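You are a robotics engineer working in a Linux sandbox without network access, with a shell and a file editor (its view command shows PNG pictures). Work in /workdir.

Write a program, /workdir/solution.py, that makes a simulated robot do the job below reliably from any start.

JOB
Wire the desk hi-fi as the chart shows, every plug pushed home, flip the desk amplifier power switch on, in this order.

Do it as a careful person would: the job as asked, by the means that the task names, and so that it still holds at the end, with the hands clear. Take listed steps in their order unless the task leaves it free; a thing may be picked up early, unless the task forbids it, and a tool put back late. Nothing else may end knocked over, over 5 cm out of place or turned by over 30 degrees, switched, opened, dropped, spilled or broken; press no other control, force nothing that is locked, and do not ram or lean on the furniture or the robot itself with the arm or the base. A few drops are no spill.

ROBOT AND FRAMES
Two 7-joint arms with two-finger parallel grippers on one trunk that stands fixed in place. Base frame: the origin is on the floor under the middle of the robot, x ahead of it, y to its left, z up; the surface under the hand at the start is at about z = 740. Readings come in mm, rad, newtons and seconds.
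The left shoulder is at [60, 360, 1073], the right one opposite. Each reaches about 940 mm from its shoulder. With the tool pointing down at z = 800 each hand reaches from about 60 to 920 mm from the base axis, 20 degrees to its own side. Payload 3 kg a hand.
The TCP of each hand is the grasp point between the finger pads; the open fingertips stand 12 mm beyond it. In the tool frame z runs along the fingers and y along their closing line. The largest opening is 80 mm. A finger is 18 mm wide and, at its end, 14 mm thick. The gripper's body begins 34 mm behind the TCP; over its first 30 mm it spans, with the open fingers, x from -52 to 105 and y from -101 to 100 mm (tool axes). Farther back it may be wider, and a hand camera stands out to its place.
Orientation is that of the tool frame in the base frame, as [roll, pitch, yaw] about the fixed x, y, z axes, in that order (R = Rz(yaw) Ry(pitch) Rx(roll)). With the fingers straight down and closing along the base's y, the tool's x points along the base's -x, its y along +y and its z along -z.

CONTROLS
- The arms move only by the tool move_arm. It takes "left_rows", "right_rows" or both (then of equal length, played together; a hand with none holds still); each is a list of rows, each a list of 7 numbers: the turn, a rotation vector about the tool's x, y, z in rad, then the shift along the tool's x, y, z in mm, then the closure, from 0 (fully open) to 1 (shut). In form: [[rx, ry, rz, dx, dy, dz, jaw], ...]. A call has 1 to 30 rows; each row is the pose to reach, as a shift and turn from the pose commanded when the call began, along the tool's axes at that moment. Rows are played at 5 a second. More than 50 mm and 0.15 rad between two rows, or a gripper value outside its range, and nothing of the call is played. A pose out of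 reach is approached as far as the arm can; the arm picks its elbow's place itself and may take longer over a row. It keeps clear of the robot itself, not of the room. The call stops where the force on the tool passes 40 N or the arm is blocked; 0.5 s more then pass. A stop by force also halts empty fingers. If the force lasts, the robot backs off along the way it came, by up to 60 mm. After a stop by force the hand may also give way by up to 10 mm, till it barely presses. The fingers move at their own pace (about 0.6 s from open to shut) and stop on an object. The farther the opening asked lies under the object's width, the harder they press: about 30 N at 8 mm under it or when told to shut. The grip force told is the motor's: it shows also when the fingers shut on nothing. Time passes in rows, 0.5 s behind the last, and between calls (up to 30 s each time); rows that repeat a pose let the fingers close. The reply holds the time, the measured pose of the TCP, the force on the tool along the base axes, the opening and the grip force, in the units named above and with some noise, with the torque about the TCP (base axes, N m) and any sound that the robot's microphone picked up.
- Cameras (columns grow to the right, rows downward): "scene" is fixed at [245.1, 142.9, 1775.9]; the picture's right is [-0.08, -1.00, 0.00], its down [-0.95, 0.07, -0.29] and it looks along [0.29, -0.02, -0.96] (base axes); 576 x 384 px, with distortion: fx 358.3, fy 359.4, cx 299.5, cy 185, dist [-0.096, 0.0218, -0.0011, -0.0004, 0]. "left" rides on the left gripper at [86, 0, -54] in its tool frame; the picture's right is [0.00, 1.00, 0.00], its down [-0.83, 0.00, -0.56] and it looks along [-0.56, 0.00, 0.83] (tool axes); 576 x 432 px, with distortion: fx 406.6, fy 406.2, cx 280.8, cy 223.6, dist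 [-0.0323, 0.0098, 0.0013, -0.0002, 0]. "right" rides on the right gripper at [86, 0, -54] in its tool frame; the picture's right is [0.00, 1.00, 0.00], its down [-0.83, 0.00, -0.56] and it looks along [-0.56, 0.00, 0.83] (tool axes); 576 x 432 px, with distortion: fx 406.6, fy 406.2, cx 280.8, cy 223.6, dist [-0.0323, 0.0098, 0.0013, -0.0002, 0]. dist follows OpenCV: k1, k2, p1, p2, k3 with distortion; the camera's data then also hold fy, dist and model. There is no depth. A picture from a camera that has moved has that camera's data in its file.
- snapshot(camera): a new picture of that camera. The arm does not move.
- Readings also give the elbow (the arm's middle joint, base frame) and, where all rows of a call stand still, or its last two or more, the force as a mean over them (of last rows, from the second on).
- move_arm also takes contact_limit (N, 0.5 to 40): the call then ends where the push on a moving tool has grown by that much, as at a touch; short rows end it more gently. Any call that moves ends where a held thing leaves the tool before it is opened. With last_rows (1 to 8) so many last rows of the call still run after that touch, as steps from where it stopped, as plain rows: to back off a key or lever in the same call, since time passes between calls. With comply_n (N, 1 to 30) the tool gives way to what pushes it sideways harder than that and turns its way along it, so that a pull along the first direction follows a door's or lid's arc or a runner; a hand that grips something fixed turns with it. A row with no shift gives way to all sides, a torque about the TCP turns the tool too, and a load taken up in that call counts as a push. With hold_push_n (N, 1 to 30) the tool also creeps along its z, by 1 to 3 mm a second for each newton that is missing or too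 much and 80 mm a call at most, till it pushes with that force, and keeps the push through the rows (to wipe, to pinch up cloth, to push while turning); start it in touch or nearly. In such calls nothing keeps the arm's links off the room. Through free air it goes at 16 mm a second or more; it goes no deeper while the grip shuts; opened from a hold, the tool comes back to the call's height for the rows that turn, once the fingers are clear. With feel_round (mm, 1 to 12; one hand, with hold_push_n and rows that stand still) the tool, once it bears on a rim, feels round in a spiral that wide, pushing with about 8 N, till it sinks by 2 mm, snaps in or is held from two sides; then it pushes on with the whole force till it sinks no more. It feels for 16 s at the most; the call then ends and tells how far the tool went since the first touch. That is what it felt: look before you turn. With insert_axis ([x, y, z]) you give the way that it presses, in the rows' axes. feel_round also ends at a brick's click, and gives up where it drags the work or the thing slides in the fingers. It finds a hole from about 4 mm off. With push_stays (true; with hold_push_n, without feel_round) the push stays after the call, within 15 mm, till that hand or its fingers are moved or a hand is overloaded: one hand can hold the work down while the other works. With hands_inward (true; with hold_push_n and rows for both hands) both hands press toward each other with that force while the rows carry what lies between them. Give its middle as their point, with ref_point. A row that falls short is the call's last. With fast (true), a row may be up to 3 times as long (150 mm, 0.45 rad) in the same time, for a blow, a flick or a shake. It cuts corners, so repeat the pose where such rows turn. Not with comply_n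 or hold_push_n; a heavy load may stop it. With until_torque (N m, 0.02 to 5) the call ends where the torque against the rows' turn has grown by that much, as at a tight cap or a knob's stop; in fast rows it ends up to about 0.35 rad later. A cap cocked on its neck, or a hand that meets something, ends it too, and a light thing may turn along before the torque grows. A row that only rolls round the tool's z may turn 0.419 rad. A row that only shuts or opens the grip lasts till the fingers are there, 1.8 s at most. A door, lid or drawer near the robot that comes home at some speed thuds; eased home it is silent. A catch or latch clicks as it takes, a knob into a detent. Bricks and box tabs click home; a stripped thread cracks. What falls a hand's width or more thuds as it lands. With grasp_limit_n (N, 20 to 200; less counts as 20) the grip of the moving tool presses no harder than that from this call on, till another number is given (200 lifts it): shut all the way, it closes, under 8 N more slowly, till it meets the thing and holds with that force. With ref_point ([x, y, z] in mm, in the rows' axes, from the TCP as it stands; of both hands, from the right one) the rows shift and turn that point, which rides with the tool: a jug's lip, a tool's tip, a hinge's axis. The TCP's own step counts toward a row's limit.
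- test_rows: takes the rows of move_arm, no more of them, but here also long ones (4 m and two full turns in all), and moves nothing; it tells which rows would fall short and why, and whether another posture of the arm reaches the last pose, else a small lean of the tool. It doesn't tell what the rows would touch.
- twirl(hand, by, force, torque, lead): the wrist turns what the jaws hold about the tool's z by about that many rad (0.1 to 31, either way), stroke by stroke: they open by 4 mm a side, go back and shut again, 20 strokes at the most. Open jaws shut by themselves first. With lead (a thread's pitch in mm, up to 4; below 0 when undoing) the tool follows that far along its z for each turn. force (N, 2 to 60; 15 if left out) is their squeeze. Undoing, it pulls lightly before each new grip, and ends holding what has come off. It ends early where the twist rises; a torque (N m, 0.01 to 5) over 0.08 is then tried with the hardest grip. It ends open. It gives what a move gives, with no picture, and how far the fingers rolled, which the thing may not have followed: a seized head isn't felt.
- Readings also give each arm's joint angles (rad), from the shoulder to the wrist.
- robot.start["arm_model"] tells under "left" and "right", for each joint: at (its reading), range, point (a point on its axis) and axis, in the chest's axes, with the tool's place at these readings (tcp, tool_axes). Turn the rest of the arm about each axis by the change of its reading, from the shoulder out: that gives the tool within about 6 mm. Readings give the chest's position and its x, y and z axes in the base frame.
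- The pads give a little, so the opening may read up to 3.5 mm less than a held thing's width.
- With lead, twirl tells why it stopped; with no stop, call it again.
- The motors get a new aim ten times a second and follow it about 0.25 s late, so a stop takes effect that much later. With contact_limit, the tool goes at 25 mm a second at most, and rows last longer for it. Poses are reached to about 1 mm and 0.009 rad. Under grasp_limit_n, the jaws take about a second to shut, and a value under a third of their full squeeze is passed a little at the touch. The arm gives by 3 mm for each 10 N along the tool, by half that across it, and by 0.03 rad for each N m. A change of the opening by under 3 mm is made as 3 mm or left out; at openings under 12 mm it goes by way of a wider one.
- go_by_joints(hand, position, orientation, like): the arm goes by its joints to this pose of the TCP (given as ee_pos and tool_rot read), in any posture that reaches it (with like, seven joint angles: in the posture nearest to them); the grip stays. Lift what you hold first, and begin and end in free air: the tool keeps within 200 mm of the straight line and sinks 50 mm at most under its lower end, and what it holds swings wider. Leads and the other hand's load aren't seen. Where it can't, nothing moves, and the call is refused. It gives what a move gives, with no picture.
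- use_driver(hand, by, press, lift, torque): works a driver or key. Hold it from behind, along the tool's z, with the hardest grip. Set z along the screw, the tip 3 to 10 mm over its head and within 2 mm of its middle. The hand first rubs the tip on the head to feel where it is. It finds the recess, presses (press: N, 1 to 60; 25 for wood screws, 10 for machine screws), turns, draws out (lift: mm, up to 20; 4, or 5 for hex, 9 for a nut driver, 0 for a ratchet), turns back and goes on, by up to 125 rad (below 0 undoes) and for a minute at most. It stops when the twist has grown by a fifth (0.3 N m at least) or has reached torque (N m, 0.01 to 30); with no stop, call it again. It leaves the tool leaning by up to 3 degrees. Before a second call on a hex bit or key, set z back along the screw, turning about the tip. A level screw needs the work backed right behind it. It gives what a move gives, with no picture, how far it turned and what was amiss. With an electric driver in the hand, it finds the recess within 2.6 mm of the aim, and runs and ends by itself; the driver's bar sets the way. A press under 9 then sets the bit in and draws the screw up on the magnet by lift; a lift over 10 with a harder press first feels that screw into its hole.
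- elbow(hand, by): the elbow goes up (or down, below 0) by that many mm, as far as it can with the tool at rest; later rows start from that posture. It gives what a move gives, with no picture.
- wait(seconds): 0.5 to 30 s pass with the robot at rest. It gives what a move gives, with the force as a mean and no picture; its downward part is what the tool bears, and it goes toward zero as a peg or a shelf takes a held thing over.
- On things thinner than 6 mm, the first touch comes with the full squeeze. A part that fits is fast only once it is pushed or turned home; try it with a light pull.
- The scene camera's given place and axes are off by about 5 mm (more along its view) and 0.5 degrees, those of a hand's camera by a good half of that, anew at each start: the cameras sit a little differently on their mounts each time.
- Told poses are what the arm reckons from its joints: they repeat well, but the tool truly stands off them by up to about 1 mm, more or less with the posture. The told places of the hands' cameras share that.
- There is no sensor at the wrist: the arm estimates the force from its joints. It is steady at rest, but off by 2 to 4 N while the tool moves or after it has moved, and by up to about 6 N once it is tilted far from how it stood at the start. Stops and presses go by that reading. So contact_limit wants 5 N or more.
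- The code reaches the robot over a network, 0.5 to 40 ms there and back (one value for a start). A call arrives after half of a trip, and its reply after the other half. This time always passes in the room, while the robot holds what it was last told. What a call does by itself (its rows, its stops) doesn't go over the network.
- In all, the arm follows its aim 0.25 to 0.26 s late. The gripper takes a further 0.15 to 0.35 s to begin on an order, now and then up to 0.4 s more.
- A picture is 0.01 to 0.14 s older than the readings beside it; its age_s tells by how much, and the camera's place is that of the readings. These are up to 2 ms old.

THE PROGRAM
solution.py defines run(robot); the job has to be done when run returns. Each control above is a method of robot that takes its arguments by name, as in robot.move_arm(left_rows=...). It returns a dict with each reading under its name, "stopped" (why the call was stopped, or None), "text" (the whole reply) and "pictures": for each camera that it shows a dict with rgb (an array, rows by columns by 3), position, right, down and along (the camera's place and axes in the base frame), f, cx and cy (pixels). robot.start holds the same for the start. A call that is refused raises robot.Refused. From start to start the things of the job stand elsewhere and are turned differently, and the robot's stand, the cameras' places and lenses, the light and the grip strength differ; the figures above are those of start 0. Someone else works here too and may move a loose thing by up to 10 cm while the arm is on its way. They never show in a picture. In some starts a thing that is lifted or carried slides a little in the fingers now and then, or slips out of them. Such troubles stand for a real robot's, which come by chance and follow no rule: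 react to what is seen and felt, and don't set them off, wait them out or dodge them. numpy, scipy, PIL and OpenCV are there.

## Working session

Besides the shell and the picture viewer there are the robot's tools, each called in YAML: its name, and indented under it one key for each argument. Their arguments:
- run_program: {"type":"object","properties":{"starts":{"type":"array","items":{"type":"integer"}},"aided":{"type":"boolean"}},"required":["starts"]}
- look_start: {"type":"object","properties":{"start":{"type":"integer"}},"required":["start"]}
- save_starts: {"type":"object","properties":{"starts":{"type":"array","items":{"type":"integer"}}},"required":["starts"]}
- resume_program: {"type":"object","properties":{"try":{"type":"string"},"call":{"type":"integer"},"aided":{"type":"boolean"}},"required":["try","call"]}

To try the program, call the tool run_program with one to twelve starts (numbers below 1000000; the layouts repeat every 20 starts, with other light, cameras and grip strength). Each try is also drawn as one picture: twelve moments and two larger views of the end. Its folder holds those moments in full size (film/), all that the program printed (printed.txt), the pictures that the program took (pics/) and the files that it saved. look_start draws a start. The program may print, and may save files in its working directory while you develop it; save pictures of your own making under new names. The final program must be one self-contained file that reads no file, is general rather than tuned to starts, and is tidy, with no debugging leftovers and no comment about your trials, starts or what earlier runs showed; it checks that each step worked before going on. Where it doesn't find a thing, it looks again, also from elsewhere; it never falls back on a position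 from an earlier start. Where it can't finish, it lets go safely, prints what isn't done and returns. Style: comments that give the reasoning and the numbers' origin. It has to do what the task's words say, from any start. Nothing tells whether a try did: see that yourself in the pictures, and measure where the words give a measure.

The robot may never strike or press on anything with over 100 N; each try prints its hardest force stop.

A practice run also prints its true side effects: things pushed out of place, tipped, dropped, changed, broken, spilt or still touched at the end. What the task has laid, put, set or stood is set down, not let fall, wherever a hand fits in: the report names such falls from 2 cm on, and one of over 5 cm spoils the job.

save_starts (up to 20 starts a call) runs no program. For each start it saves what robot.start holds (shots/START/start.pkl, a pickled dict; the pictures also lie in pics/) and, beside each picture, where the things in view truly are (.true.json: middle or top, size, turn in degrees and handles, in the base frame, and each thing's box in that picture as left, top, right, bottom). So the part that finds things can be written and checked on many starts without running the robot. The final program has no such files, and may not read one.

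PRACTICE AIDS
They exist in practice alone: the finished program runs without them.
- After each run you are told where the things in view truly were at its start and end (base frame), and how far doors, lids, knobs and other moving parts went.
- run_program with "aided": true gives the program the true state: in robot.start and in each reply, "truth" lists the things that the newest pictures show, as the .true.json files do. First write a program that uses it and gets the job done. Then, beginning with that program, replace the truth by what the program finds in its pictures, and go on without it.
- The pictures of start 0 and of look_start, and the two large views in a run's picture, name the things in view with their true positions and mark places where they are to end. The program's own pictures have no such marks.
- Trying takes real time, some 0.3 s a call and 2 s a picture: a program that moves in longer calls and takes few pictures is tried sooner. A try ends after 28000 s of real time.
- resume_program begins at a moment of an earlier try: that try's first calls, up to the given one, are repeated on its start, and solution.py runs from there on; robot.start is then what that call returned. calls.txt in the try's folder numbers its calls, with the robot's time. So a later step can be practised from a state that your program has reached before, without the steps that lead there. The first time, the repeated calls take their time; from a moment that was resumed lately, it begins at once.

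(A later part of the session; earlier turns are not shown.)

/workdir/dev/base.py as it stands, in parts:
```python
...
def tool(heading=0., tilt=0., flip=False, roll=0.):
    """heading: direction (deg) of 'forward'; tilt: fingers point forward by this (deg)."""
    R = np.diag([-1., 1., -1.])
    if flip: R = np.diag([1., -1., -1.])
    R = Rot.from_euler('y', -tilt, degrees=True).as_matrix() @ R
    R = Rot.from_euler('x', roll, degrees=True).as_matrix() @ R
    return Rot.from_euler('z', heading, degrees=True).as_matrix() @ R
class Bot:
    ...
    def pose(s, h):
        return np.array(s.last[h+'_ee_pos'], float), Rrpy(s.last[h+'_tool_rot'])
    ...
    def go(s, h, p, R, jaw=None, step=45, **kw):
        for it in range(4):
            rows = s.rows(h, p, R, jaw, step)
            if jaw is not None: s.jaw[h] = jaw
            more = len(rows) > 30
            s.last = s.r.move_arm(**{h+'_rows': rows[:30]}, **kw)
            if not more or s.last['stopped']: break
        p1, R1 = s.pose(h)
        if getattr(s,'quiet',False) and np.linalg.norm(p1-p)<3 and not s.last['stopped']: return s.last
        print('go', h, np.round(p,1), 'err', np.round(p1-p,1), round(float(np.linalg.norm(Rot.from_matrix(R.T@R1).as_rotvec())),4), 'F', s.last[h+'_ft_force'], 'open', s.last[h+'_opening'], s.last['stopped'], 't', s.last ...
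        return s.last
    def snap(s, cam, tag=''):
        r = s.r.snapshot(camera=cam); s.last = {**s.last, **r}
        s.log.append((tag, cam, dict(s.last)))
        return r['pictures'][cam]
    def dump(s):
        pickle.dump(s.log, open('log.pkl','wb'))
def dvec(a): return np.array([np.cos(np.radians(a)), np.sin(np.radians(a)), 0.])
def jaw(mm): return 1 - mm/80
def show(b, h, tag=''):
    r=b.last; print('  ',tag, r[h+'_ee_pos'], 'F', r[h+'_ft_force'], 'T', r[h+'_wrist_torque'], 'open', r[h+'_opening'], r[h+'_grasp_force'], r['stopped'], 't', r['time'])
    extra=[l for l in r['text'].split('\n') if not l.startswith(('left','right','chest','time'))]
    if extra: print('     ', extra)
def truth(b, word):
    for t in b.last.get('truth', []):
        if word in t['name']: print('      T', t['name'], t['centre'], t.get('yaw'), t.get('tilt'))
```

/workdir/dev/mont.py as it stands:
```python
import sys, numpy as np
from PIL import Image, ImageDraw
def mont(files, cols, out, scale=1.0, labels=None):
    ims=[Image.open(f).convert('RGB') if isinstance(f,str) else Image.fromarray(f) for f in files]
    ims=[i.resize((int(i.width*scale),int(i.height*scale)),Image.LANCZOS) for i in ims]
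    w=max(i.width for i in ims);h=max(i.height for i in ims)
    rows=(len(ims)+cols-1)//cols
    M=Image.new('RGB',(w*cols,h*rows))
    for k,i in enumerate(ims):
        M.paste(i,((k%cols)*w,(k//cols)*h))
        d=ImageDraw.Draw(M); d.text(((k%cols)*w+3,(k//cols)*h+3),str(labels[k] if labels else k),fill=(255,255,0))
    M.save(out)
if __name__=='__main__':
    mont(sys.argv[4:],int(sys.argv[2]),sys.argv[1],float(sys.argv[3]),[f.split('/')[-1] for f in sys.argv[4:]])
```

run_program:
  starts: [0]
  aided: true

```text
start 0: the program ran to its end; ended at 138 s after 130 calls; force stops 0; side effects: none; picture: runs/006_start0/film.png
truly, at the start (base frame, mm): orange digital lead middle [509.0, 333.0, 743.0]; orange phono plug middle [568.0, 409.0, 747.0], turned -69.0 degrees; orange phono plug middle [603.0, 315.0, 747.0], turned -69.0 degrees; white signal lead middle [495.0, 145.0, 743.0]; white phono plug middle [535.0, 230.0, 747.0], turned -53.0 degrees; white phono plug middle [589.0, 158.0, 747.0], turned -53.0 degrees; red signal lead middle [493.0, -67.0, 743.0]; red phono plug middle [536.0, 17.0, 747.0], turned -55.0 degrees; red phono plug middle [587.0, -57.0, 747.0], turned -55.0 degrees; blue speaker lead middle [328.0, 194.0, 684.0]; blue banana plug middle [436.0, -99.0, 747.0], turned -98.0 degrees; green speaker lead middle [435.0, -172.0, 743.0]; green banana plug middle [544.0, -120.0, 747.0], turned -100.0 degrees; green banana plug middle [523.0, -239.0, 747.0], turned -100.0 degrees; desk amplifier power switch middle [673.0, -125.0, 820.0], turned to -0.0 degrees (shut 0.0, open 36.0); desk converter middle [724.0, 180.0, 799.0], turned -90.0 degrees
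truly, at the end (base frame, mm): orange digital lead middle [509.0, 333.0, 743.0]; orange phono plug middle [568.0, 409.0, 747.0], turned -69.0 degrees; orange phono plug middle [603.0, 315.0, 747.0], turned -69.0 degrees; white signal lead middle [495.0, 145.0, 743.0]; white phono plug middle [535.0, 230.0, 747.0], turned -53.0 degrees; white phono plug middle [589.0, 158.0, 747.0], turned -53.0 degrees; red signal lead middle [545.0, 57.0, 755.0]; red phono plug middle [620.0, 78.0, 747.0], turned -109.0 degrees; red phono plug middle [633.0, 23.0, 775.0], turned -91.0 degrees; blue speaker lead middle [328.0, 194.0, 684.0]; blue banana plug middle [436.0, -97.0, 747.0], turned -96.0 degrees; green speaker lead middle [434.0, -173.0, 743.0]; green banana plug middle [543.0, -121.0, 747.0], turned -98.0 degrees; green banana plug middle [523.0, -239.0, 747.0], turned -100.0 degrees; desk amplifier middle [724.0, -40.0, 810.0], turned -90.0 degrees; desk converter middle [724.0, 180.0, 799.0], turned -90.0 degrees
truly, parts that move: desk amplifier power switch turns from 0 (shut) to 36 (open) degrees: -0 at the start, -0 to -0 on the way, -0 at the end
[628.3, 22.8, 783.0] [12.1, 6.2, -4.7] None
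     out [626.6, 22.9, 782.8] [14.8, 5.0, -4.0] None
     out [618.3, 22.4, 783.0] [-1.0, 0.9, -0.7] None
     out [616.0, 22.6, 782.9] [0.6, 0.8, -0.2] None
OFF [0, 0, 1.5]
   pre [613.0, 23.3, 785.6] F [-1.2, 0.4, -1.0] T [-0.11, 0.08, -0.14] open 12.5 30.1 None t 108.2
      T red phono plug [620.0, 77.0, 747.0] -109.0 90
      T red phono plug [618.0, 23.0, 777.0] -91.0 92
      [618.1, 23.1, 785.6] [-1.2, 0.5, 0.4] []
      [619.5, 23.2, 785.6] [-1.4, 0.4, 0.5] []
      [619.5, 23.2, 785.6] [-6.4, -0.7, 1.6] []
      [619.5, 23.2, 785.6] [-9.2, -1.2, 2.0] []
      [619.5, 23.3, 785.7] [-14.4, -2.1, 3.3] []
      T red phono plug [620.0, 77.0, 747.0] -109.0 90
      T red phono plug [625.0, 23.0, 778.0] -91.0 92
FEEL [0, 2.5, 0]
go right [616.   25.5 784.4] err [ 3.2 -0.2  0.3] 0.005 F [-3.5, -0.8, 1.7] open 12.5 None t 114.6 [] q [1.037, 0.806, -0.415, 1.89, 0.117, 0.211, 0.668]
   pre [617.3, 25.3, 784.6] F [1.1, -0.2, 1.5] T [-0.02, 0.39, -0.08] open 12.5 29.6 None t 116.3
   feel [628.4, 23.5, 784.0] F [-0.6, 1.2, 0.1] T [-0.17, 0.27, 0.04] open 12.5 29.8 stopped in row 10 (right hand): it sank and bears again, or is held from two sides; the commanded pose is now the measured one t 121.3
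      ['the right tool went since the first touch: [9.2, -2.1, -0.3]', 'heard: snap', 'stopped in row 10 (right hand): it sank and bears again, or is held from two sides; the commanded pose is now the measured one']
      T red phono plug [620.0, 78.0, 747.0] -109.0 90
      T red phono plug [633.0, 23.0, 776.0] -91.0 91
FEEL [0, -2, -2.5]
   pre [616.1, 20.8, 781.7] F [0.2, 0.2, -0.2] T [-0.08, 0.17, 0.05] open 12.5 30.1 None t 127.2
   feel [628.7, 23.5, 783.7] F [-1.9, 0.6, -1.7] T [-0.22, -0.16, -0.04] open 12.5 29.8 stopped in row 10 (right hand): it sank and bears again, or is held from two sides; the commanded pose is now the measured one t 133.0
      ['the right tool went since the first touch: [9.2, 1.4, 2.4]', 'heard: snap', 'stopped in row 10 (right hand): it sank and bears again, or is held from two sides; the commanded pose is now the measured one']
      T red phono plug [620.0, 78.0, 747.0] -109.0 90
      T red phono plug [633.0, 23.0, 775.0] -91.0 92
    [628.7, 23.5, 783.7] F [-2.4, 0.6, -1.4] T [-0.25, -0.16, -0.06] open 26.5 0.1 None t 134.3
      T red signal lead [545.0, 57.0, 755.0] None None
      T red phono plug [620.0, 78.0, 747.0] -109.0 90
      T red phono plug [633.0, 23.0, 775.0] -91.0 92
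```

```bash
cd /workdir; cat $(ls -d runs/* | tail -1)/printed.txt | cut -c1-250
```

```text
    [583.3, -59.8, 761.1] F [-0.8, -1.3, 0.2] T [0.24, -0.06, 0.04] open 29.5 0.1 None t 5.6
go right [582.5 -60.2 749.5] err [ 0.3 -0.   5.1] 0.0051 F [-0.9, -0.5, 1.6] open 29.5 stopped in row 11 (right hand): the force on the tool changed by as much as was asked; the commanded pose now lies on the row's line, as far along as the tool got 
   touch [582.8, -60.2, 754.6] F [-0.9, -0.5, 1.6] T [0.08, 0.07, -0.04] open 29.5 0.1 stopped in row 11 (right hand): the force on the tool changed by as much as was asked; the commanded pose now lies on the row's line, as far along as the tool got 
      ["stopped in row 11 (right hand): the force on the tool changed by as much as was asked; the commanded pose now lies on the row's line, as far along as the tool got"]
    [582.9, -60.2, 754.6] F [-0.7, -0.3, 1.6] T [0.08, 0.06, -0.05] open 29.5 0.0 None t 9.2
    [583.0, -59.9, 755.6] F [-1.0, -0.8, 1.6] T [0.07, -0.02, -0.04] open 29.5 0.2 None t 10.0
    [582.2, -60.2, 755.4] F [-1.5, 0.7, 1.6] T [-0.02, -0.03, 0.01] open 12.4 30.6 None t 11.2
    [572.8, -60.3, 789.6] F [-1.0, 0.5, -1.1] T [-0.01, -0.08, -0.01] open 12.4 30.1 None t 12.8
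OFF [0, 0, 0]
   pre [613.2, 22.8, 783.9] F [-2.2, -0.3, 0.3] T [-0.06, 0.01, 0.02] open 12.4 30.1 None t 17.0
      T red phono plug [619.0, 77.0, 747.0] -108.0 90
      T red phono plug [618.0, 23.0, 775.0] -90.0 90
      [618.5, 22.8, 784.2] [-1.6, 0.4, -0.2] []
      [620.0, 23.1, 784.3] [-2.8, 0.4, 0.5] []
      [620.3, 23.0, 784.5] [-4.9, 0.3, 0.5] []
      [621.3, 23.2, 784.7] [-6.6, -0.2, 0.8] []
      [621.8, 23.2, 784.7] [-8.7, -0.7, 0.7] []
      [622.9, 23.2, 784.5] [-11.0, -0.8, 1.3] []
      [623.4, 23.2, 784.5] [-14.0, -1.0, 2.6] []
      [623.9, 23.2, 784.2] [-16.2, -1.5, 4.6] []
      [624.4, 23.1, 784.1] [-19.4, -2.2, 3.6] []
      [626.6, 23.4, 783.6] [-18.0, -4.4, 3.3] []
      [628.2, 23.3, 783.5] [-18.0, -3.3, 2.5] ['heard: snap']
      [628.6, 23.3, 783.5] [-20.1, -3.3, 3.0] []
      [628.6, 23.4, 783.5] [-24.7, -5.9, 4.4] []
      [628.7, 23.4, 783.5] [-27.2, -6.2, 4.9] []
      T red phono plug [619.0, 77.0, 747.0] -109.0 90
      T red phono plug [633.0, 23.0, 775.0] -91.0 92
     out [628.7, 23.3, 783.4] [-21.1, -3.5, 3.1] None
     out [628.7, 23.3, 783.4] [-15.7, -2.4, 1.8] None
     out [628.6, 23.3, 783.3] [-7.8, -0.8, 0.1] None
     out [628.6, 23.2, 783.2] [-2.1, -0.2, -1.5] None
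     out [628.5, 23.2, 783.2] [5.8, 1.2, -3.3] None
     out [628.4, 23.1, 783.2] [11.1, 2.2, -4.1] None
     out [626.2, 23.0, 783.7] [14.0, 3.3, -2.9] None
     out [618.1, 23.5, 783.3] [0.5, 0.3, -0.5] None
     out [616.2, 23.4, 783.5] [1.7, -0.3, -1.0] None
OFF [0, 1, 0]
   pre [613.2, 24.1, 784.7] F [-1.6, -0.4, -0.8] T [0.09, -0.11, -0.01] open 12.4 30.2 None t 45.4
      T red phono plug [619.0, 77.0, 747.0] -109.0 90
      T red phono plug [619.0, 24.0, 776.0] -90.0 90
      [617.9, 24.0, 785.0] [-1.8, 0.5, 1.0] []
      [619.2, 23.5, 784.9] [-2.6, -2.6, 1.1] []
      [619.8, 23.4, 784.8] [-3.9, -2.9, 1.8] []
      [620.8, 23.5, 784.8] [-5.9, -2.5, 2.6] []
      [621.3, 23.5, 784.9] [-8.3, -3.3, 3.7] []
      [622.1, 23.5, 784.9] [-9.6, -2.3, 4.4] []
      [622.7, 23.7, 784.9] [-12.5, -2.6, 5.3] []
      [623.2, 23.7, 784.9] [-15.4, -2.8, 5.6] []
      [623.8, 23.5, 784.7] [-18.3, -3.1, 6.1] []
      [626.3, 23.4, 784.5] [-16.2, -2.5, 4.6] []
      [627.8, 23.5, 784.4] [-16.3, -2.3, 4.0] ['heard: snap']
      [628.0, 23.5, 784.3] [-19.8, -3.2, 4.7] []
      [628.1, 23.5, 784.2] [-22.9, -4.0, 5.1] []
      [628.2, 23.5, 784.0] [-28.5, -6.8, 6.9] []
      T red phono plug [619.0, 78.0, 747.0] -109.0 90
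      T red phono plug [633.0, 23.0, 776.0] -90.0 90
     out [628.2, 23.4, 783.9] [-20.2, -3.4, 4.7] None
     out [628.2, 23.4, 783.9] [-14.8, -2.3, 3.4] None
     out [628.0, 23.2, 783.9] [-6.7, -0.6, 1.7] None
     out [628.0, 23.2, 783.8] [-1.5, 0.3, 0.3] None
     out [627.9, 23.2, 783.7] [6.4, 1.8, -1.5] None
     out [627.9, 23.1, 783.7] [11.8, 2.9, -2.6] None
     out [626.6, 23.1, 783.7] [15.8, 3.5, -3.8] None
     out [617.7, 24.1, 783.7] [0.9, 0.1, -0.2] None
OFF [0, 2, 0]
   pre [612.9, 25.2, 783.7] F [0.2, -0.3, -1.4] T [0.13, 0.14, -0.04] open 12.5 30.1 None t 72.6
      T red phono plug [619.0, 77.0, 747.0] -109.0 90
      T red phono plug [618.0, 25.0, 775.0] -90.0 91
      [617.7, 24.9, 783.7] [-3.0, -0.9, -1.4] []
      [618.8, 24.9, 783.8] [-2.8, -0.3, -0.8] []
      [619.2, 25.1, 783.8] [-6.3, -0.8, 0.3] []
      [619.2, 25.1, 783.8] [-10.1, -1.9, 1.5] []
      T red phono plug [619.0, 77.0, 747.0] -109.0 90
      T red phono plug [625.0, 25.0, 775.0] -90.0 91
OFF [0, 0, -1.5]
   pre [613.8, 23.2, 783.3] F [-0.3, 0.1, -0.3] T [0.06, 0.21, -0.16] open 12.5 29.4 None t 79.8
      T red phono plug [619.0, 77.0, 747.0] -109.0 90
      T red phono plug [619.0, 23.0, 775.0] -90.0 92
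      [618.3, 23.1, 783.4] [-0.4, 0.5, -1.2] []
      [619.5, 23.1, 783.5] [-2.1, 0.3, -1.1] []
      [620.5, 23.2, 783.6] [-4.2, 0.2, 0.3] []
      [621.0, 23.2, 783.4] [-6.7, 0.0, 1.0] []
      [621.5, 23.2, 783.5] [-8.7, 0.4, 1.7] []
      [622.4, 23.1, 783.6] [-10.3, 0.6, 1.3] []
      [623.1, 23.1, 783.8] [-13.9, 0.9, 2.5] []
      [623.6, 23.1, 783.6] [-16.9, -0.1, 4.9] []
      [624.1, 22.9, 783.6] [-19.0, 0.0, 4.1] []
      [627.0, 23.1, 783.2] [-16.3, -0.6, 1.3] ['heard: snap']
      [628.3, 23.1, 783.4] [-17.8, -0.5, 1.5] []
      [628.3, 23.1, 783.5] [-21.8, -1.5, 2.4] []
      [628.4, 23.1, 783.5] [-24.5, -1.9, 3.0] []
      [628.6, 23.3, 783.4] [-30.7, -5.0, 6.2] []
      T red phono plug [619.0, 77.0, 747.0] -109.0 90
      T red phono plug [633.0, 23.0, 775.0] -91.0 92
     out [628.6, 23.2, 783.3] [-24.5, -2.3, 3.0] None
     out [628.5, 23.2, 783.2] [-16.4, -0.4, 1.1] None
     out [628.5, 23.2, 783.2] [-11.0, 0.4, -0.2] None
     out [628.4, 23.2, 783.1] [-2.5, 1.6, -1.9] None
     out [628.4, 23.1, 783.0] [3.1, 2.6, -3.1] None
     out [628.3, 22.8, 783.0] [12.1, 6.2, -4.7] None
     out [626.6, 22.9, 782.8] [14.8, 5.0, -4.0] None
     out [618.3, 22.4, 783.0] [-1.0, 0.9, -0.7] None
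     out [616.0, 22.6, 782.9] [0.6, 0.8, -0.2] None
OFF [0, 0, 1.5]
   pre [613.0, 23.3, 785.6] F [-1.2, 0.4, -1.0] T [-0.11, 0.08, -0.14] open 12.5 30.1 None t 108.2
      T red phono plug [620.0, 77.0, 747.0] -109.0 90
      T red phono plug [618.0, 23.0, 777.0] -91.0 92
      [618.1, 23.1, 785.6] [-1.2, 0.5, 0.4] []
      [619.5, 23.2, 785.6] [-1.4, 0.4, 0.5] []
      [619.5, 23.2, 785.6] [-6.4, -0.7, 1.6] []
      [619.5, 23.2, 785.6] [-9.2, -1.2, 2.0] []
      [619.5, 23.3, 785.7] [-14.4, -2.1, 3.3] []
      T red phono plug [620.0, 77.0, 747.0] -109.0 90
      T red phono plug [625.0, 23.0, 778.0] -91.0 92
FEEL [0, 2.5, 0]
go right [616.   25.5 784.4] err [ 3.2 -0.2  0.3] 0.005 F [-3.5, -0.8, 1.7] open 12.5 None t 114.6 [] q [1.037, 0.806, -0.415, 1.89, 0.117, 0.211, 0.668]
   pre [617.3, 25.3, 784.6] F [1.1, -0.2, 1.5] T [-0.02, 0.39, -0.08] open 12.5 29.6 None t 116.3
   feel [628.4, 23.5, 784.0] F [-0.6, 1.2, 0.1] T [-0.17, 0.27, 0.04] open 12.5 29.8 stopped in row 10 (right hand): it sank and bears again, or is held from two sides; the commanded pose is now the measured one t 121.3
      ['the right tool went since the first touch: [9.2, -2.1, -0.3]', 'heard: snap', 'stopped in row 10 (right hand): it sank and bears again, or is held from two sides; the commanded pose is now the measured one']
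      T red phono plug [620.0, 78.0, 747.0] -109.0 90
      T red phono plug [633.0, 23.0, 776.0] -91.0 91
FEEL [0, -2, -2.5]
   pre [616.1, 20.8, 781.7] F [0.2, 0.2, -0.2] T [-0.08, 0.17, 0.05] open 12.5 30.1 None t 127.2
   feel [628.7, 23.5, 783.7] F [-1.9, 0.6, -1.7] T [-0.22, -0.16, -0.04] open 12.5 29.8 stopped in row 10 (right hand): it sank and bears again, or is held from two sides; the commanded pose is now the measured one t 133.0
      ['the right tool went since the first touch: [9.2, 1.4, 2.4]', 'heard: snap', 'stopped in row 10 (right hand): it sank and bears again, or is held from two sides; the commanded pose is now the measured one']
      T red phono plug [620.0, 78.0, 747.0] -109.0 90
      T red phono plug [633.0, 23.0, 775.0] -91.0 92
    [628.7, 23.5, 783.7] F [-2.4, 0.6, -1.4] T [-0.25, -0.16, -0.06] open 26.5 0.1 None t 134.3
      T red signal lead [545.0, 57.0, 755.0] None None
      T red phono plug [620.0, 78.0, 747.0] -109.0 90
      T red phono plug [633.0, 23.0, 775.0] -91.0 92
```

```bash
cd /workdir; python3 - <<'E'
s=open('dev/base.py').read()
s=s.replace("r['stopped'], 't', r['time'])\n    extra","str(r['stopped'])[:60], 't', r['time'])\n    extra").replace("('left','right','chest','time'))]","('left','right','chest','time','stopped'))]")
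s=s.replace("if getattr(s,'quiet',False) and np.linalg.norm(p1-p)<3 and not s.last['stopped']: return s.last","if getattr(s,'quiet',False) and (kw or np.linalg.norm(p1-p)<3 and not s.last['stopped']): return s.last")
open('dev/base.py','w').write(s)
E
cat dev/base.py > solution.py; cat >> solution.py <<'E'
def run(robot):
    b = Bot(robot); b.quiet=True; h='left'
    def pos(p): return [float(x) for x in p]
    # reach
    for hand,ys in (('left',(560,450,350,200,50,-50)),('right',(-400,-300,-150,0,120))):
        for y in ys:
            o=[]
            for x in (400,460,520,790):
                for hd in (-35,0,35):
                    p0,R0=b.pose(hand); R=tool(hd,26)
                    rows=[[*pos(Rot.from_matrix(R0.T@R).as_rotvec()),*pos(R0.T@(np.array([x,y,z])-p0)),0.] for z in (850,756)]
                    t=robot.test_rows(**{hand+'_rows':rows})
                    if x==400 and hd==0 and y in(560,0): print(t)
                    o.append(t['text'][:14].replace('\n',' '))
            print(hand,y,o)
    for th in (27,20):
        b.go(h,[580,495,850],tool(0,th),1.); b.go(h,[605,495,790],tool(0,th))
        b.go(h,[640,495,790],tool(0,th),step=2,contact_limit=5); show(b,h,f'box {th}')
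        b.go(h,[600,495,790],tool(0,th))
    for th in (27,15):
        b.go(h,[590,600,850],tool(0,th),1.); b.go(h,[615,600,790],tool(0,th))
        b.go(h,[660,600,790],tool(0,th),step=2,contact_limit=5); show(b,h,f'body {th}')
        b.go(h,[590,600,790],tool(0,th))
    for th in (27,31,35):
        b.go(h,[600,560,780],tool(0,th))
        b.go(h,[600,560,750],tool(0,th),step=2,contact_limit=5); show(b,h,f'desk {th}')
        b.go(h,[600,560,780],tool(0,th))
    b.go(h,[500,450,1000],tool())
    h='right'; th=27
    c = np.array([523,-239,747.]); hd=-10
    g = c + dvec(hd)*(11-29); g[2]=755.7
    b.go(h, g+[0,0,80], tool(hd,th), jaw(46)); b.go(h, g+[0,0,10], tool(hd,th))
    b.go(h, g, tool(hd,th),step=3,contact_limit=6); show(b,h,'down')
    b.go(h, g, tool(hd,th),1.); show(b,h,'grip'); b.snap(h,'grip'); truth(b,'green ban')
    dz=b.pose(h)[0][2]-747
    b.go(h, g+[0,0,29], tool(hd,th), step=10); show(b,h); b.snap(h,'lift'); truth(b,'green ban')
    R=tool(1,th); s=np.array([719,-265.7,776.])-75*dvec(1); t=s-dvec(1)*(29+16+4)+[0,0,dz]; ax=R.T@dvec(1)
    b.go(h,t,R,step=15); b.go(h,t,R); b.snap(h,'pre'); truth(b,'green ban')
    b.last=robot.move_arm(right_rows=[[0,0,0,0,0,0,1]]*10,hold_push_n=27,feel_round=4,insert_axis=pos(ax)); show(b,h,'feel')
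    b.snap(h,'in'); truth(b,'green ban'); truth(b,'right desk')
    b.last=robot.move_arm(right_rows=[[0,0,0,0,0,0,jaw(44)]]*3); b.jaw[h]=jaw(44)
    p,R=b.pose(h); b.go(h,p+[-20,0,50],R,step=10); b.go(h,[560,-200,950],tool(0,-30)); b.snap(h,'top'); truth(b,'banana')
    for off in ([-60,0,0],[-20,50,0]):
        T=[t for t in b.last['truth'] if t['name']=='green banana plug' and t['centre'][2]<760][0]
        hd=T['yaw']+90; g=np.array(T['centre'])+dvec(hd)*(11-29); g[2]=755.7
        b.go(h, g+[-20,0,80], tool(hd,th), jaw(46)); b.go(h, g+[0,0,10], tool(hd,th))
        b.go(h, g, tool(hd,th),step=3,contact_limit=6); show(b,h,'down')
        b.go(h, g, tool(hd,th),1.); show(b,h,'grip')
        b.go(h,g+[0,0,18],tool(hd,th),step=10); b.go(h,g+[0,0,18]+off,tool(0,th),step=10); b.go(h,g+[0,0,.5]+off,tool(0,th),step=5); show(b,h,'laid'); b.snap(h,'grip'); truth(b,'green ban')
        b.go(h,g+[0,0,.5]+off,tool(0,th),jaw(60)); b.go(h,g+[-10,0,80]+off,tool(0,th)); b.go(h,[560,-200,950],tool(0,-30)); b.snap(h,'top'); truth(b,'banana')
    b.go(h,[620,-40,960],tool(0,-25),0.); b.snap(h,'amp')
    b.go(h,[600,-100,880],tool(0,15),0.); b.snap(h,'amp')
    b.go(h,[585,-110,850],tool(30,25),0.); b.snap(h,'amp')
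    b.dump()
E
```

```text
(no output)
```

run_program:
  starts: [0]
  aided: true

```text
start 0: the program ran to its end; ended at 101 s after 204 calls; force stops 2, the hardest at 97 N; side effects: none; picture: runs/007_start0/film.png
truly, at the start (base frame, mm): orange digital lead middle [509.0, 333.0, 743.0]; orange phono plug middle [568.0, 409.0, 747.0], turned -69.0 degrees; orange phono plug middle [603.0, 315.0, 747.0], turned -69.0 degrees; white signal lead middle [495.0, 145.0, 743.0]; white phono plug middle [535.0, 230.0, 747.0], turned -53.0 degrees; white phono plug middle [589.0, 158.0, 747.0], turned -53.0 degrees; red signal lead middle [493.0, -67.0, 743.0]; red phono plug middle [536.0, 17.0, 747.0], turned -55.0 degrees; red phono plug middle [587.0, -57.0, 747.0], turned -55.0 degrees; blue speaker lead middle [328.0, 194.0, 684.0]; blue banana plug middle [436.0, -99.0, 747.0], turned -98.0 degrees; green speaker lead middle [435.0, -172.0, 743.0]; green banana plug middle [544.0, -120.0, 747.0], turned -100.0 degrees; green banana plug middle [523.0, -239.0, 747.0], turned -100.0 degrees; desk amplifier power switch middle [673.0, -125.0, 820.0], turned to -0.0 degrees (shut 0.0, open 36.0); desk converter middle [724.0, 180.0, 799.0], turned -90.0 degrees
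truly, at the end (base frame, mm): orange digital lead middle [509.0, 333.0, 743.0]; orange phono plug middle [568.0, 409.0, 747.0], turned -69.0 degrees; orange phono plug middle [603.0, 315.0, 747.0], turned -69.0 degrees; white signal lead middle [495.0, 145.0, 743.0]; white phono plug middle [535.0, 230.0, 747.0], turned -53.0 degrees; white phono plug middle [589.0, 158.0, 747.0], turned -53.0 degrees; red signal lead middle [495.0, -62.0, 743.0]; red phono plug middle [543.0, 21.0, 747.0], turned -58.0 degrees; red phono plug middle [586.0, -58.0, 747.0], turned -55.0 degrees; blue speaker lead middle [335.0, 214.0, 671.0]; blue banana plug middle [471.0, 465.0, 747.0], turned -89.0 degrees; blue banana plug middle [426.0, -102.0, 748.0], turned -124.0 degrees; green speaker lead middle [488.0, -224.0, 753.0]; green banana plug middle [464.0, -77.0, 751.0], turned -31.0 degrees; desk amplifier power switch middle [673.0, -125.0, 820.0], turned to -0.0 degrees (shut 0.0, open 36.0); desk amplifier middle [724.0, -40.0, 810.0], turned -90.0 degrees
truly, parts that move: desk amplifier power switch turns from 0 (shut) to 36 (open) degrees: -0 at the start, -0 to -0 on the way, -0 at the end
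3.  -125.2  755.7] err [-1.2  2.1  2.5] 0.0096 F [-0.5, 3.5, 8.6] open 31.1 None t 73.3 [] q [-0.625, 0.929, 0.888, 2.244, -2.112, 0.475, 1.459]
   grip [531.8, -123.1, 758.2] F [-0.5, 3.5, 8.6] T [0.21, 0.2, -0.06] open 31.1 29.9 None t 73.3
go right [ 533.  -125.2  773.7] err [ 0.8 -1.3 -2.7] 0.011 F [0.2, 0.4, 1.3] open 31.1 None t 74.4 [] q [-0.637, 0.888, 0.904, 2.264, -2.065, 0.473, 1.449]
go right [ 473.  -125.2  756.2] err [-2.1  3.8  4.9] 0.0141 F [-3.3, 4.7, 11.6] open 31.1 None t 77.6 [] q [-0.614, 0.857, 1.0, 2.438, -2.094, 0.796, 2.046]
   laid [470.9, -121.4, 761.1] F [-3.3, 4.7, 11.6] T [0.26, 0.07, 0.12] open 31.1 29.7 None t 77.6
      T green banana plug [490.0, -121.0, 750.0] -89.0 91
      T green banana plug [633.0, -267.0, 776.0] -89.0 90
go right [ 473.  -125.2  756.2] err [ 1.2 -1.7 -1.2] 0.0055 F [-0.8, -1.9, 2.5] open 51.1 stopped in row 1 (right hand): the force on the tool passed its limit at 97 N (the readings are from after the stop); the commanded pose is now the measured one t 78.6 [] q [-0.609, 0.866, 0.983, 2.428, -2.086, 0.796, 2.026]
      T blue banana plug [436.0, -99.0, 747.0] -98.0 88
      T green banana plug [495.0, -119.0, 751.0] -43.0 92
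      T green banana plug [633.0, -267.0, 776.0] -89.0 90
   down [482.0, -131.9, 759.9] F [1.1, 2.3, -0.2] T [-0.18, 0.06, -0.1] open 46.1 0.1 stopped in row 4 (right hand): the force on the tool changed t 86.8
      ['stops so far: 1, the hardest at 97 N']
   grip [483.0, -132.0, 757.0] F [-0.7, 1.8, 3.8] T [-0.05, 0.11, 0.0] open 31.2 29.2 None t 88.4
      ['stops so far: 1, the hardest at 97 N']
go right [462.7 -82.2 756.2] err [ 1.3 -0.7  5.4] 0.0052 F [2.6, -1.8, 14.5] open 31.2 None t 92.6 [] q [-0.709, 1.211, 1.178, 2.426, -2.131, 1.15, 1.897]
   laid [464.0, -82.9, 761.6] F [2.6, -1.8, 14.5] T [-0.25, 0.36, 0.02] open 31.2 30.2 None t 92.6
      ['stops so far: 1, the hardest at 97 N']
      T green banana plug [482.0, -83.0, 755.0] -89.0 93
      T green banana plug [633.0, -267.0, 776.0] -89.0 90
go right [462.7 -82.2 756.2] err [-0.1 -1.  -0.6] 0.005 F [0.5, 0.7, -1.4] open 56.0 stopped in row 1 (right hand): the force on the tool passed its limit at 45 N (the readings are from after the stop); the commanded pose is now the measured one t 93.6 [] q [-0.7, 1.215, 1.164, 2.424, -2.145, 1.15, 1.909]
      T blue banana plug [426.0, -102.0, 748.0] -124.0 87
      T green banana plug [464.0, -77.0, 751.0] -31.0 90
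      T green banana plug [633.0, -267.0, 776.0] -89.0 90
```

```bash
cd /workdir; cat $(ls -d runs/* | tail -1)/printed.txt | cut -c1-420 | head -22
```

```text
{'stopped': None, 'text': 'every row is in reach', 'every row is in reach': '', 'truth': [{'name': 'orange digital lead', 'centre': [509.0, 333.0, 743.0], 'corners': [[471.0, 358.0, 742.0], [497.0, 289.0, 742.0], [582.0, 307.0, 747.0], [547.0, 401.0, 747.0]], 'top_z': 747.0}, {'name': 'orange phono plug', 'centre': [568.0, 409.0, 747.0], 'size': [14.0, 14.0, 49.0], 'yaw': -69.0, 'tilt': 90, 'foot_top_z': [740.0, 754.
left 560 ['every row is i', 'every row is i', 'every row is i', 'every row is i', 'every row is i', 'every row is i', 'every row is i', 'every row is i', 'every row is i', 'every row is i', 'every row is i', 'every row is i']
left 450 ['every row is i', 'every row is i', 'every row is i', 'every row is i', 'every row is i', 'every row is i', 'every row is i', 'every row is i', 'every row is i', 'every row is i', 'every row is i', 'every row is i']
left 350 ['every row is i', 'every row is i', 'every row is i', 'every row is i', 'every row is i', 'every row is i', 'every row is i', 'every row is i', 'every row is i', 'every row is i', 'every row is i', 'every row is i']
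left 200 ['every row is i', 'every row is i', 'every row is i', 'every row is i', 'every row is i', 'every row is i', 'every row is i', 'every row is i', 'every row is i', 'every row is i', 'every row is i', 'every row is i']
left 50 ['every row is i', 'every row is i', 'every row is i', 'every row is i', 'every row is i', 'every row is i', 'every row is i', 'every row is i', 'every row is i', 'every row is i', 'every row is i', 'every row is i']
left -50 ['every row is i', 'every row is i', 'every row is i', 'every row is i', 'every row is i', 'every row is i', 'every row is i', 'every row is i', 'every row is i', 'every row is i', 'every row is i', 'left hand woul']
right -400 ['every row is i', 'every row is i', 'every row is i', 'every row is i', 'every row is i', 'every row is i', 'every row is i', 'every row is i', 'every row is i', 'every row is i', 'every row is i', 'every row is i']
right -300 ['every row is i', 'every row is i', 'every row is i', 'every row is i', 'every row is i', 'every row is i', 'every row is i', 'every row is i', 'every row is i', 'every row is i', 'every row is i', 'every row is i']
right -150 ['every row is i', 'every row is i', 'every row is i', 'every row is i', 'every row is i', 'every row is i', 'every row is i', 'every row is i', 'every row is i', 'every row is i', 'every row is i', 'every row is i']
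{'stopped': None, 'text': 'every row is in reach', 'every row is in reach': '', 'truth': [{'name': 'orange digital lead', 'centre': [509.0, 333.0, 743.0], 'corners': [[471.0, 358.0, 742.0], [497.0, 289.0, 742.0], [582.0, 307.0, 747.0], [547.0, 401.0, 747.0]], 'top_z': 747.0}, {'name': 'orange phono plug', 'centre': [568.0, 409.0, 747.0], 'size': [14.0, 14.0, 49.0], 'yaw': -69.0, 'tilt': 90, 'foot_top_z': [740.0, 754.
right 0 ['every row is i', 'every row is i', 'every row is i', 'every row is i', 'every row is i', 'every row is i', 'every row is i', 'every row is i', 'every row is i', 'every row is i', 'every row is i', 'every row is i']
right 120 ['every row is i', 'every row is i', 'every row is i', 'every row is i', 'every row is i', 'every row is i', 'every row is i', 'every row is i', 'every row is i', 'right hand wou', 'right hand wou', 'right hand wou']
   box 27 [623.3, 494.9, 790.2] F [-1.9, -0.6, -0.5] T [-0.1, -0.16, 0.08] open 0.0 23.4 stopped in row 11 (left hand): the force on the tool changed t 9.4
   box 20 [615.7, 494.6, 791.0] F [-2.5, -0.6, -0.5] T [0.04, -0.23, -0.1] open 0.0 23.4 stopped in row 8 (left hand): the force on the tool changed  t 14.0
   body 27 [649.7, 600.0, 789.4] F [-2.0, -2.4, 0.4] T [0.15, -0.15, 0.05] open 0.0 23.3 stopped in row 19 (left hand): the force on the tool changed t 21.2
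   body 15 [642.0, 600.4, 789.6] F [-0.9, -1.0, -0.6] T [-0.05, -0.08, 0.06] open 0.0 23.3 stopped in row 16 (left hand): the force on the tool changed t 27.9
   desk 27 [600.2, 559.6, 755.2] F [-2.2, -0.7, 0.7] T [0.3, -0.12, 0.13] open 0.0 23.7 stopped in row 15 (left hand): the force on the tool changed t 33.6
   desk 31 [600.0, 560.2, 755.3] F [0.1, -1.4, -0.1] T [0.22, -0.04, 0.25] open 0.0 23.4 stopped in row 16 (left hand): the force on the tool changed t 38.7
   desk 35 [600.3, 559.8, 755.3] F [-2.1, -1.9, 0.8] T [0.2, 0.01, 0.41] open 0.0 23.6 stopped in row 15 (left hand): the force on the tool changed t 43.7
   down [504.5, -235.5, 755.6] F [0.9, 0.2, 1.0] T [-0.06, 0.22, 0.1] open 46.0 0.0 None t 51.9
   grip [505.1, -236.4, 755.2] F [0.9, 0.4, 0.4] T [-0.04, 0.38, -0.01] open 31.2 30.0 None t 53.1
```

```bash
cd /workdir; cat runs/007_start0/printed.txt | cut -c1-200 | sed -n 23,46p; python3 dev/mont.py view/a.png 4 0.8 $(ls runs/007_start0/pics/*.png | grep -v /000 | head -12)
```

```text
      T green banana plug [544.0, -120.0, 747.0] -100.0 90
      T green banana plug [522.0, -240.0, 747.0] -100.0 90
    [505.5, -236.0, 784.8] F [1.0, -0.1, -1.5] T [0.06, 0.35, -0.11] open 31.2 30.0 None t 54.3
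      T green banana plug [544.0, -120.0, 747.0] -100.0 90
      T green banana plug [522.0, -239.0, 777.0] -100.0 90
      T green banana plug [548.0, -118.0, 747.0] -72.0 90
      T green banana plug [611.0, -268.0, 776.0] -89.0 90
   feel [615.4, -266.8, 784.7] F [-2.7, -0.2, -2.1] T [-0.13, -0.04, 0.0] open 31.2 29.7 stopped in row 10 (right hand): it sank and bears again, or  t 61.2
      ['the right tool went since the first touch: [11.2, 0.8, 0.5]', 'heard: snap']
      T green banana plug [549.0, -117.0, 747.0] -63.0 90
      T green banana plug [633.0, -267.0, 776.0] -89.0 89
      T right desk speaker [719.0, -266.0, 835.0] -89.0 0
      T blue banana plug [436.0, -99.0, 747.0] -98.0 88
      T green banana plug [549.0, -117.0, 747.0] -63.0 90
      T green banana plug [633.0, -267.0, 776.0] -89.0 90
   down [533.5, -126.2, 758.7] F [0.3, 0.2, 2.7] T [0.02, 0.11, 0.01] open 47.0 0.0 stopped in row 4 (right hand): the force on the tool changed t 71.7
go right [ 533.  -125.2  755.7] err [-1.2  2.1  2.5] 0.0096 F [-0.5, 3.5, 8.6] open 31.1 None t 73.3 [] q [-0.625, 0.929, 0.888, 2.244, -2.112, 0.475, 1.459]
   grip [531.8, -123.1, 758.2] F [-0.5, 3.5, 8.6] T [0.21, 0.2, -0.06] open 31.1 29.9 None t 73.3
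go right [ 533.  -125.2  773.7] err [ 0.8 -1.3 -2.7] 0.011 F [0.2, 0.4, 1.3] open 31.1 None t 74.4 [] q [-0.637, 0.888, 0.904, 2.264, -2.065, 0.473, 1.449]
go right [ 473.  -125.2  756.2] err [-2.1  3.8  4.9] 0.0141 F [-3.3, 4.7, 11.6] open 31.1 None t 77.6 [] q [-0.614, 0.857, 1.0, 2.438, -2.094, 0.796, 2.046]
   laid [470.9, -121.4, 761.1] F [-3.3, 4.7, 11.6] T [0.26, 0.07, 0.12] open 31.1 29.7 None t 77.6
      T green banana plug [490.0, -121.0, 750.0] -89.0 91
      T green banana plug [633.0, -267.0, 776.0] -89.0 90
go right [ 473.  -125.2  756.2] err [ 1.2 -1.7 -1.2] 0.0055 F [-0.8, -1.9, 2.5] open 51.1 stopped in row 1 (right hand): the force on the tool passed its limit at 97 N (the readings are from after the
```

View /workdir/view/a.png

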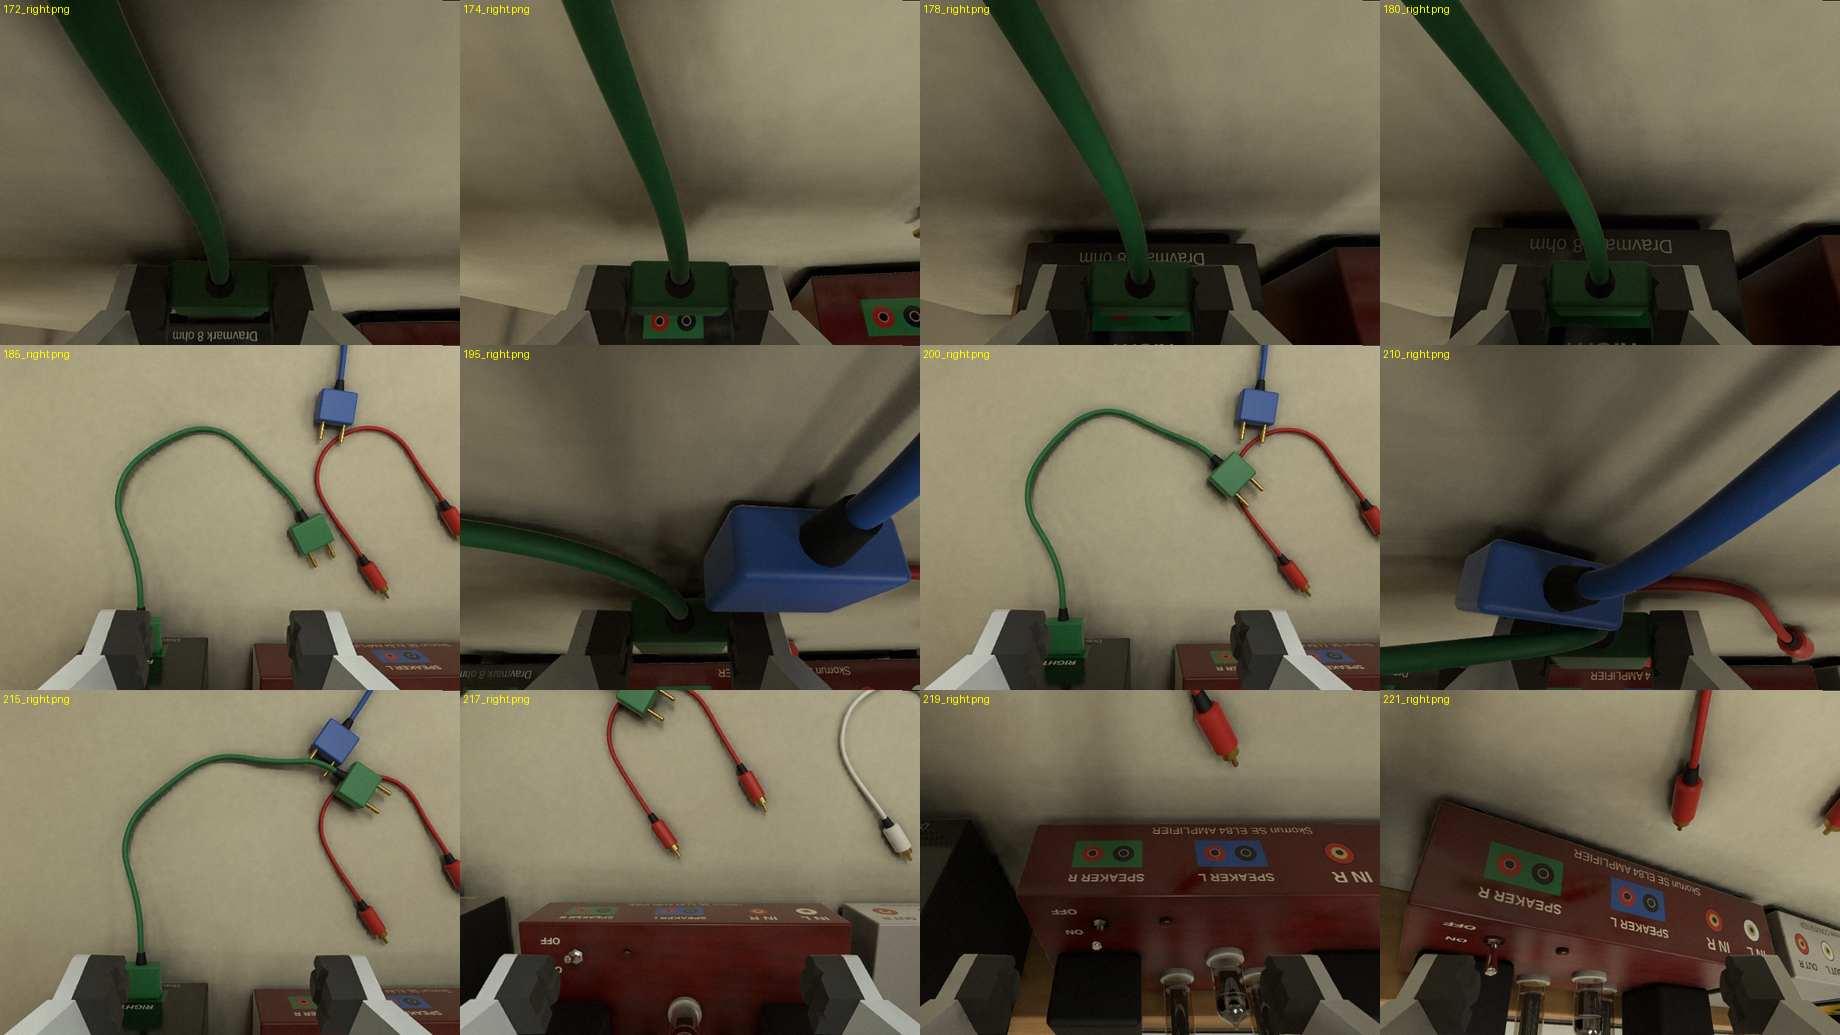

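```bash
cd /workdir
cat dev/base.py > solution.py; cat >> solution.py <<'E'
def run(robot):
    b = Bot(robot); b.quiet=True
    sw=[t for t in robot.start['truth'] if 'switch' in t['name']][0]['pivot']
    fx=sw[0]-27; ay=sw[1]+85
    def both(pl,pr,R,tag):
        def need(h,p):
            p0,R0=b.pose(h); return max(np.linalg.norm(np.array(p)-p0)/45, Rot.from_matrix(R0.T@R).magnitude()/.12)
        n=int(np.ceil(max(need('left',pl),need('right',pr),1)))
        l=b.rows('left',pl,R,n=n); r=b.rows('right',pr,R,n=n)
        b.last=robot.move_arm(left_rows=l+l[-1:]*2,right_rows=r+r[-1:]*2)
        if b.last['stopped']: print(tag,b.last['stopped'])
        print(tag,b.last['left_elbow'],b.last['right_elbow'])
        if tag: b.snap('left',tag); b.snap('right',tag)
    both([410,300,1080],[410,-200,1080],tool(0,5),'survey')
    both([fx-200,ay+400,900],[fx-200,ay-100,900],tool(0,-30),'cal')
    both([fx-85,ay+450,970],[fx-85,ay-130,970],tool(0,-28),'top')
    both([fx-85,ay+560,970],[fx-85,ay+150,970],tool(0,-28),'top')
    both([fx-95,ay+535,870],[fx-95,ay+80,870],tool(0,15),'face')
    both([fx-95,ay+350,870],[fx-95,ay-45,870],tool(0,15),'face')
    both([fx-95,ay+218,870],[fx-95,ay-215,870],tool(0,15),'face')
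    b.dump()
E
```

```text
(no output)
```

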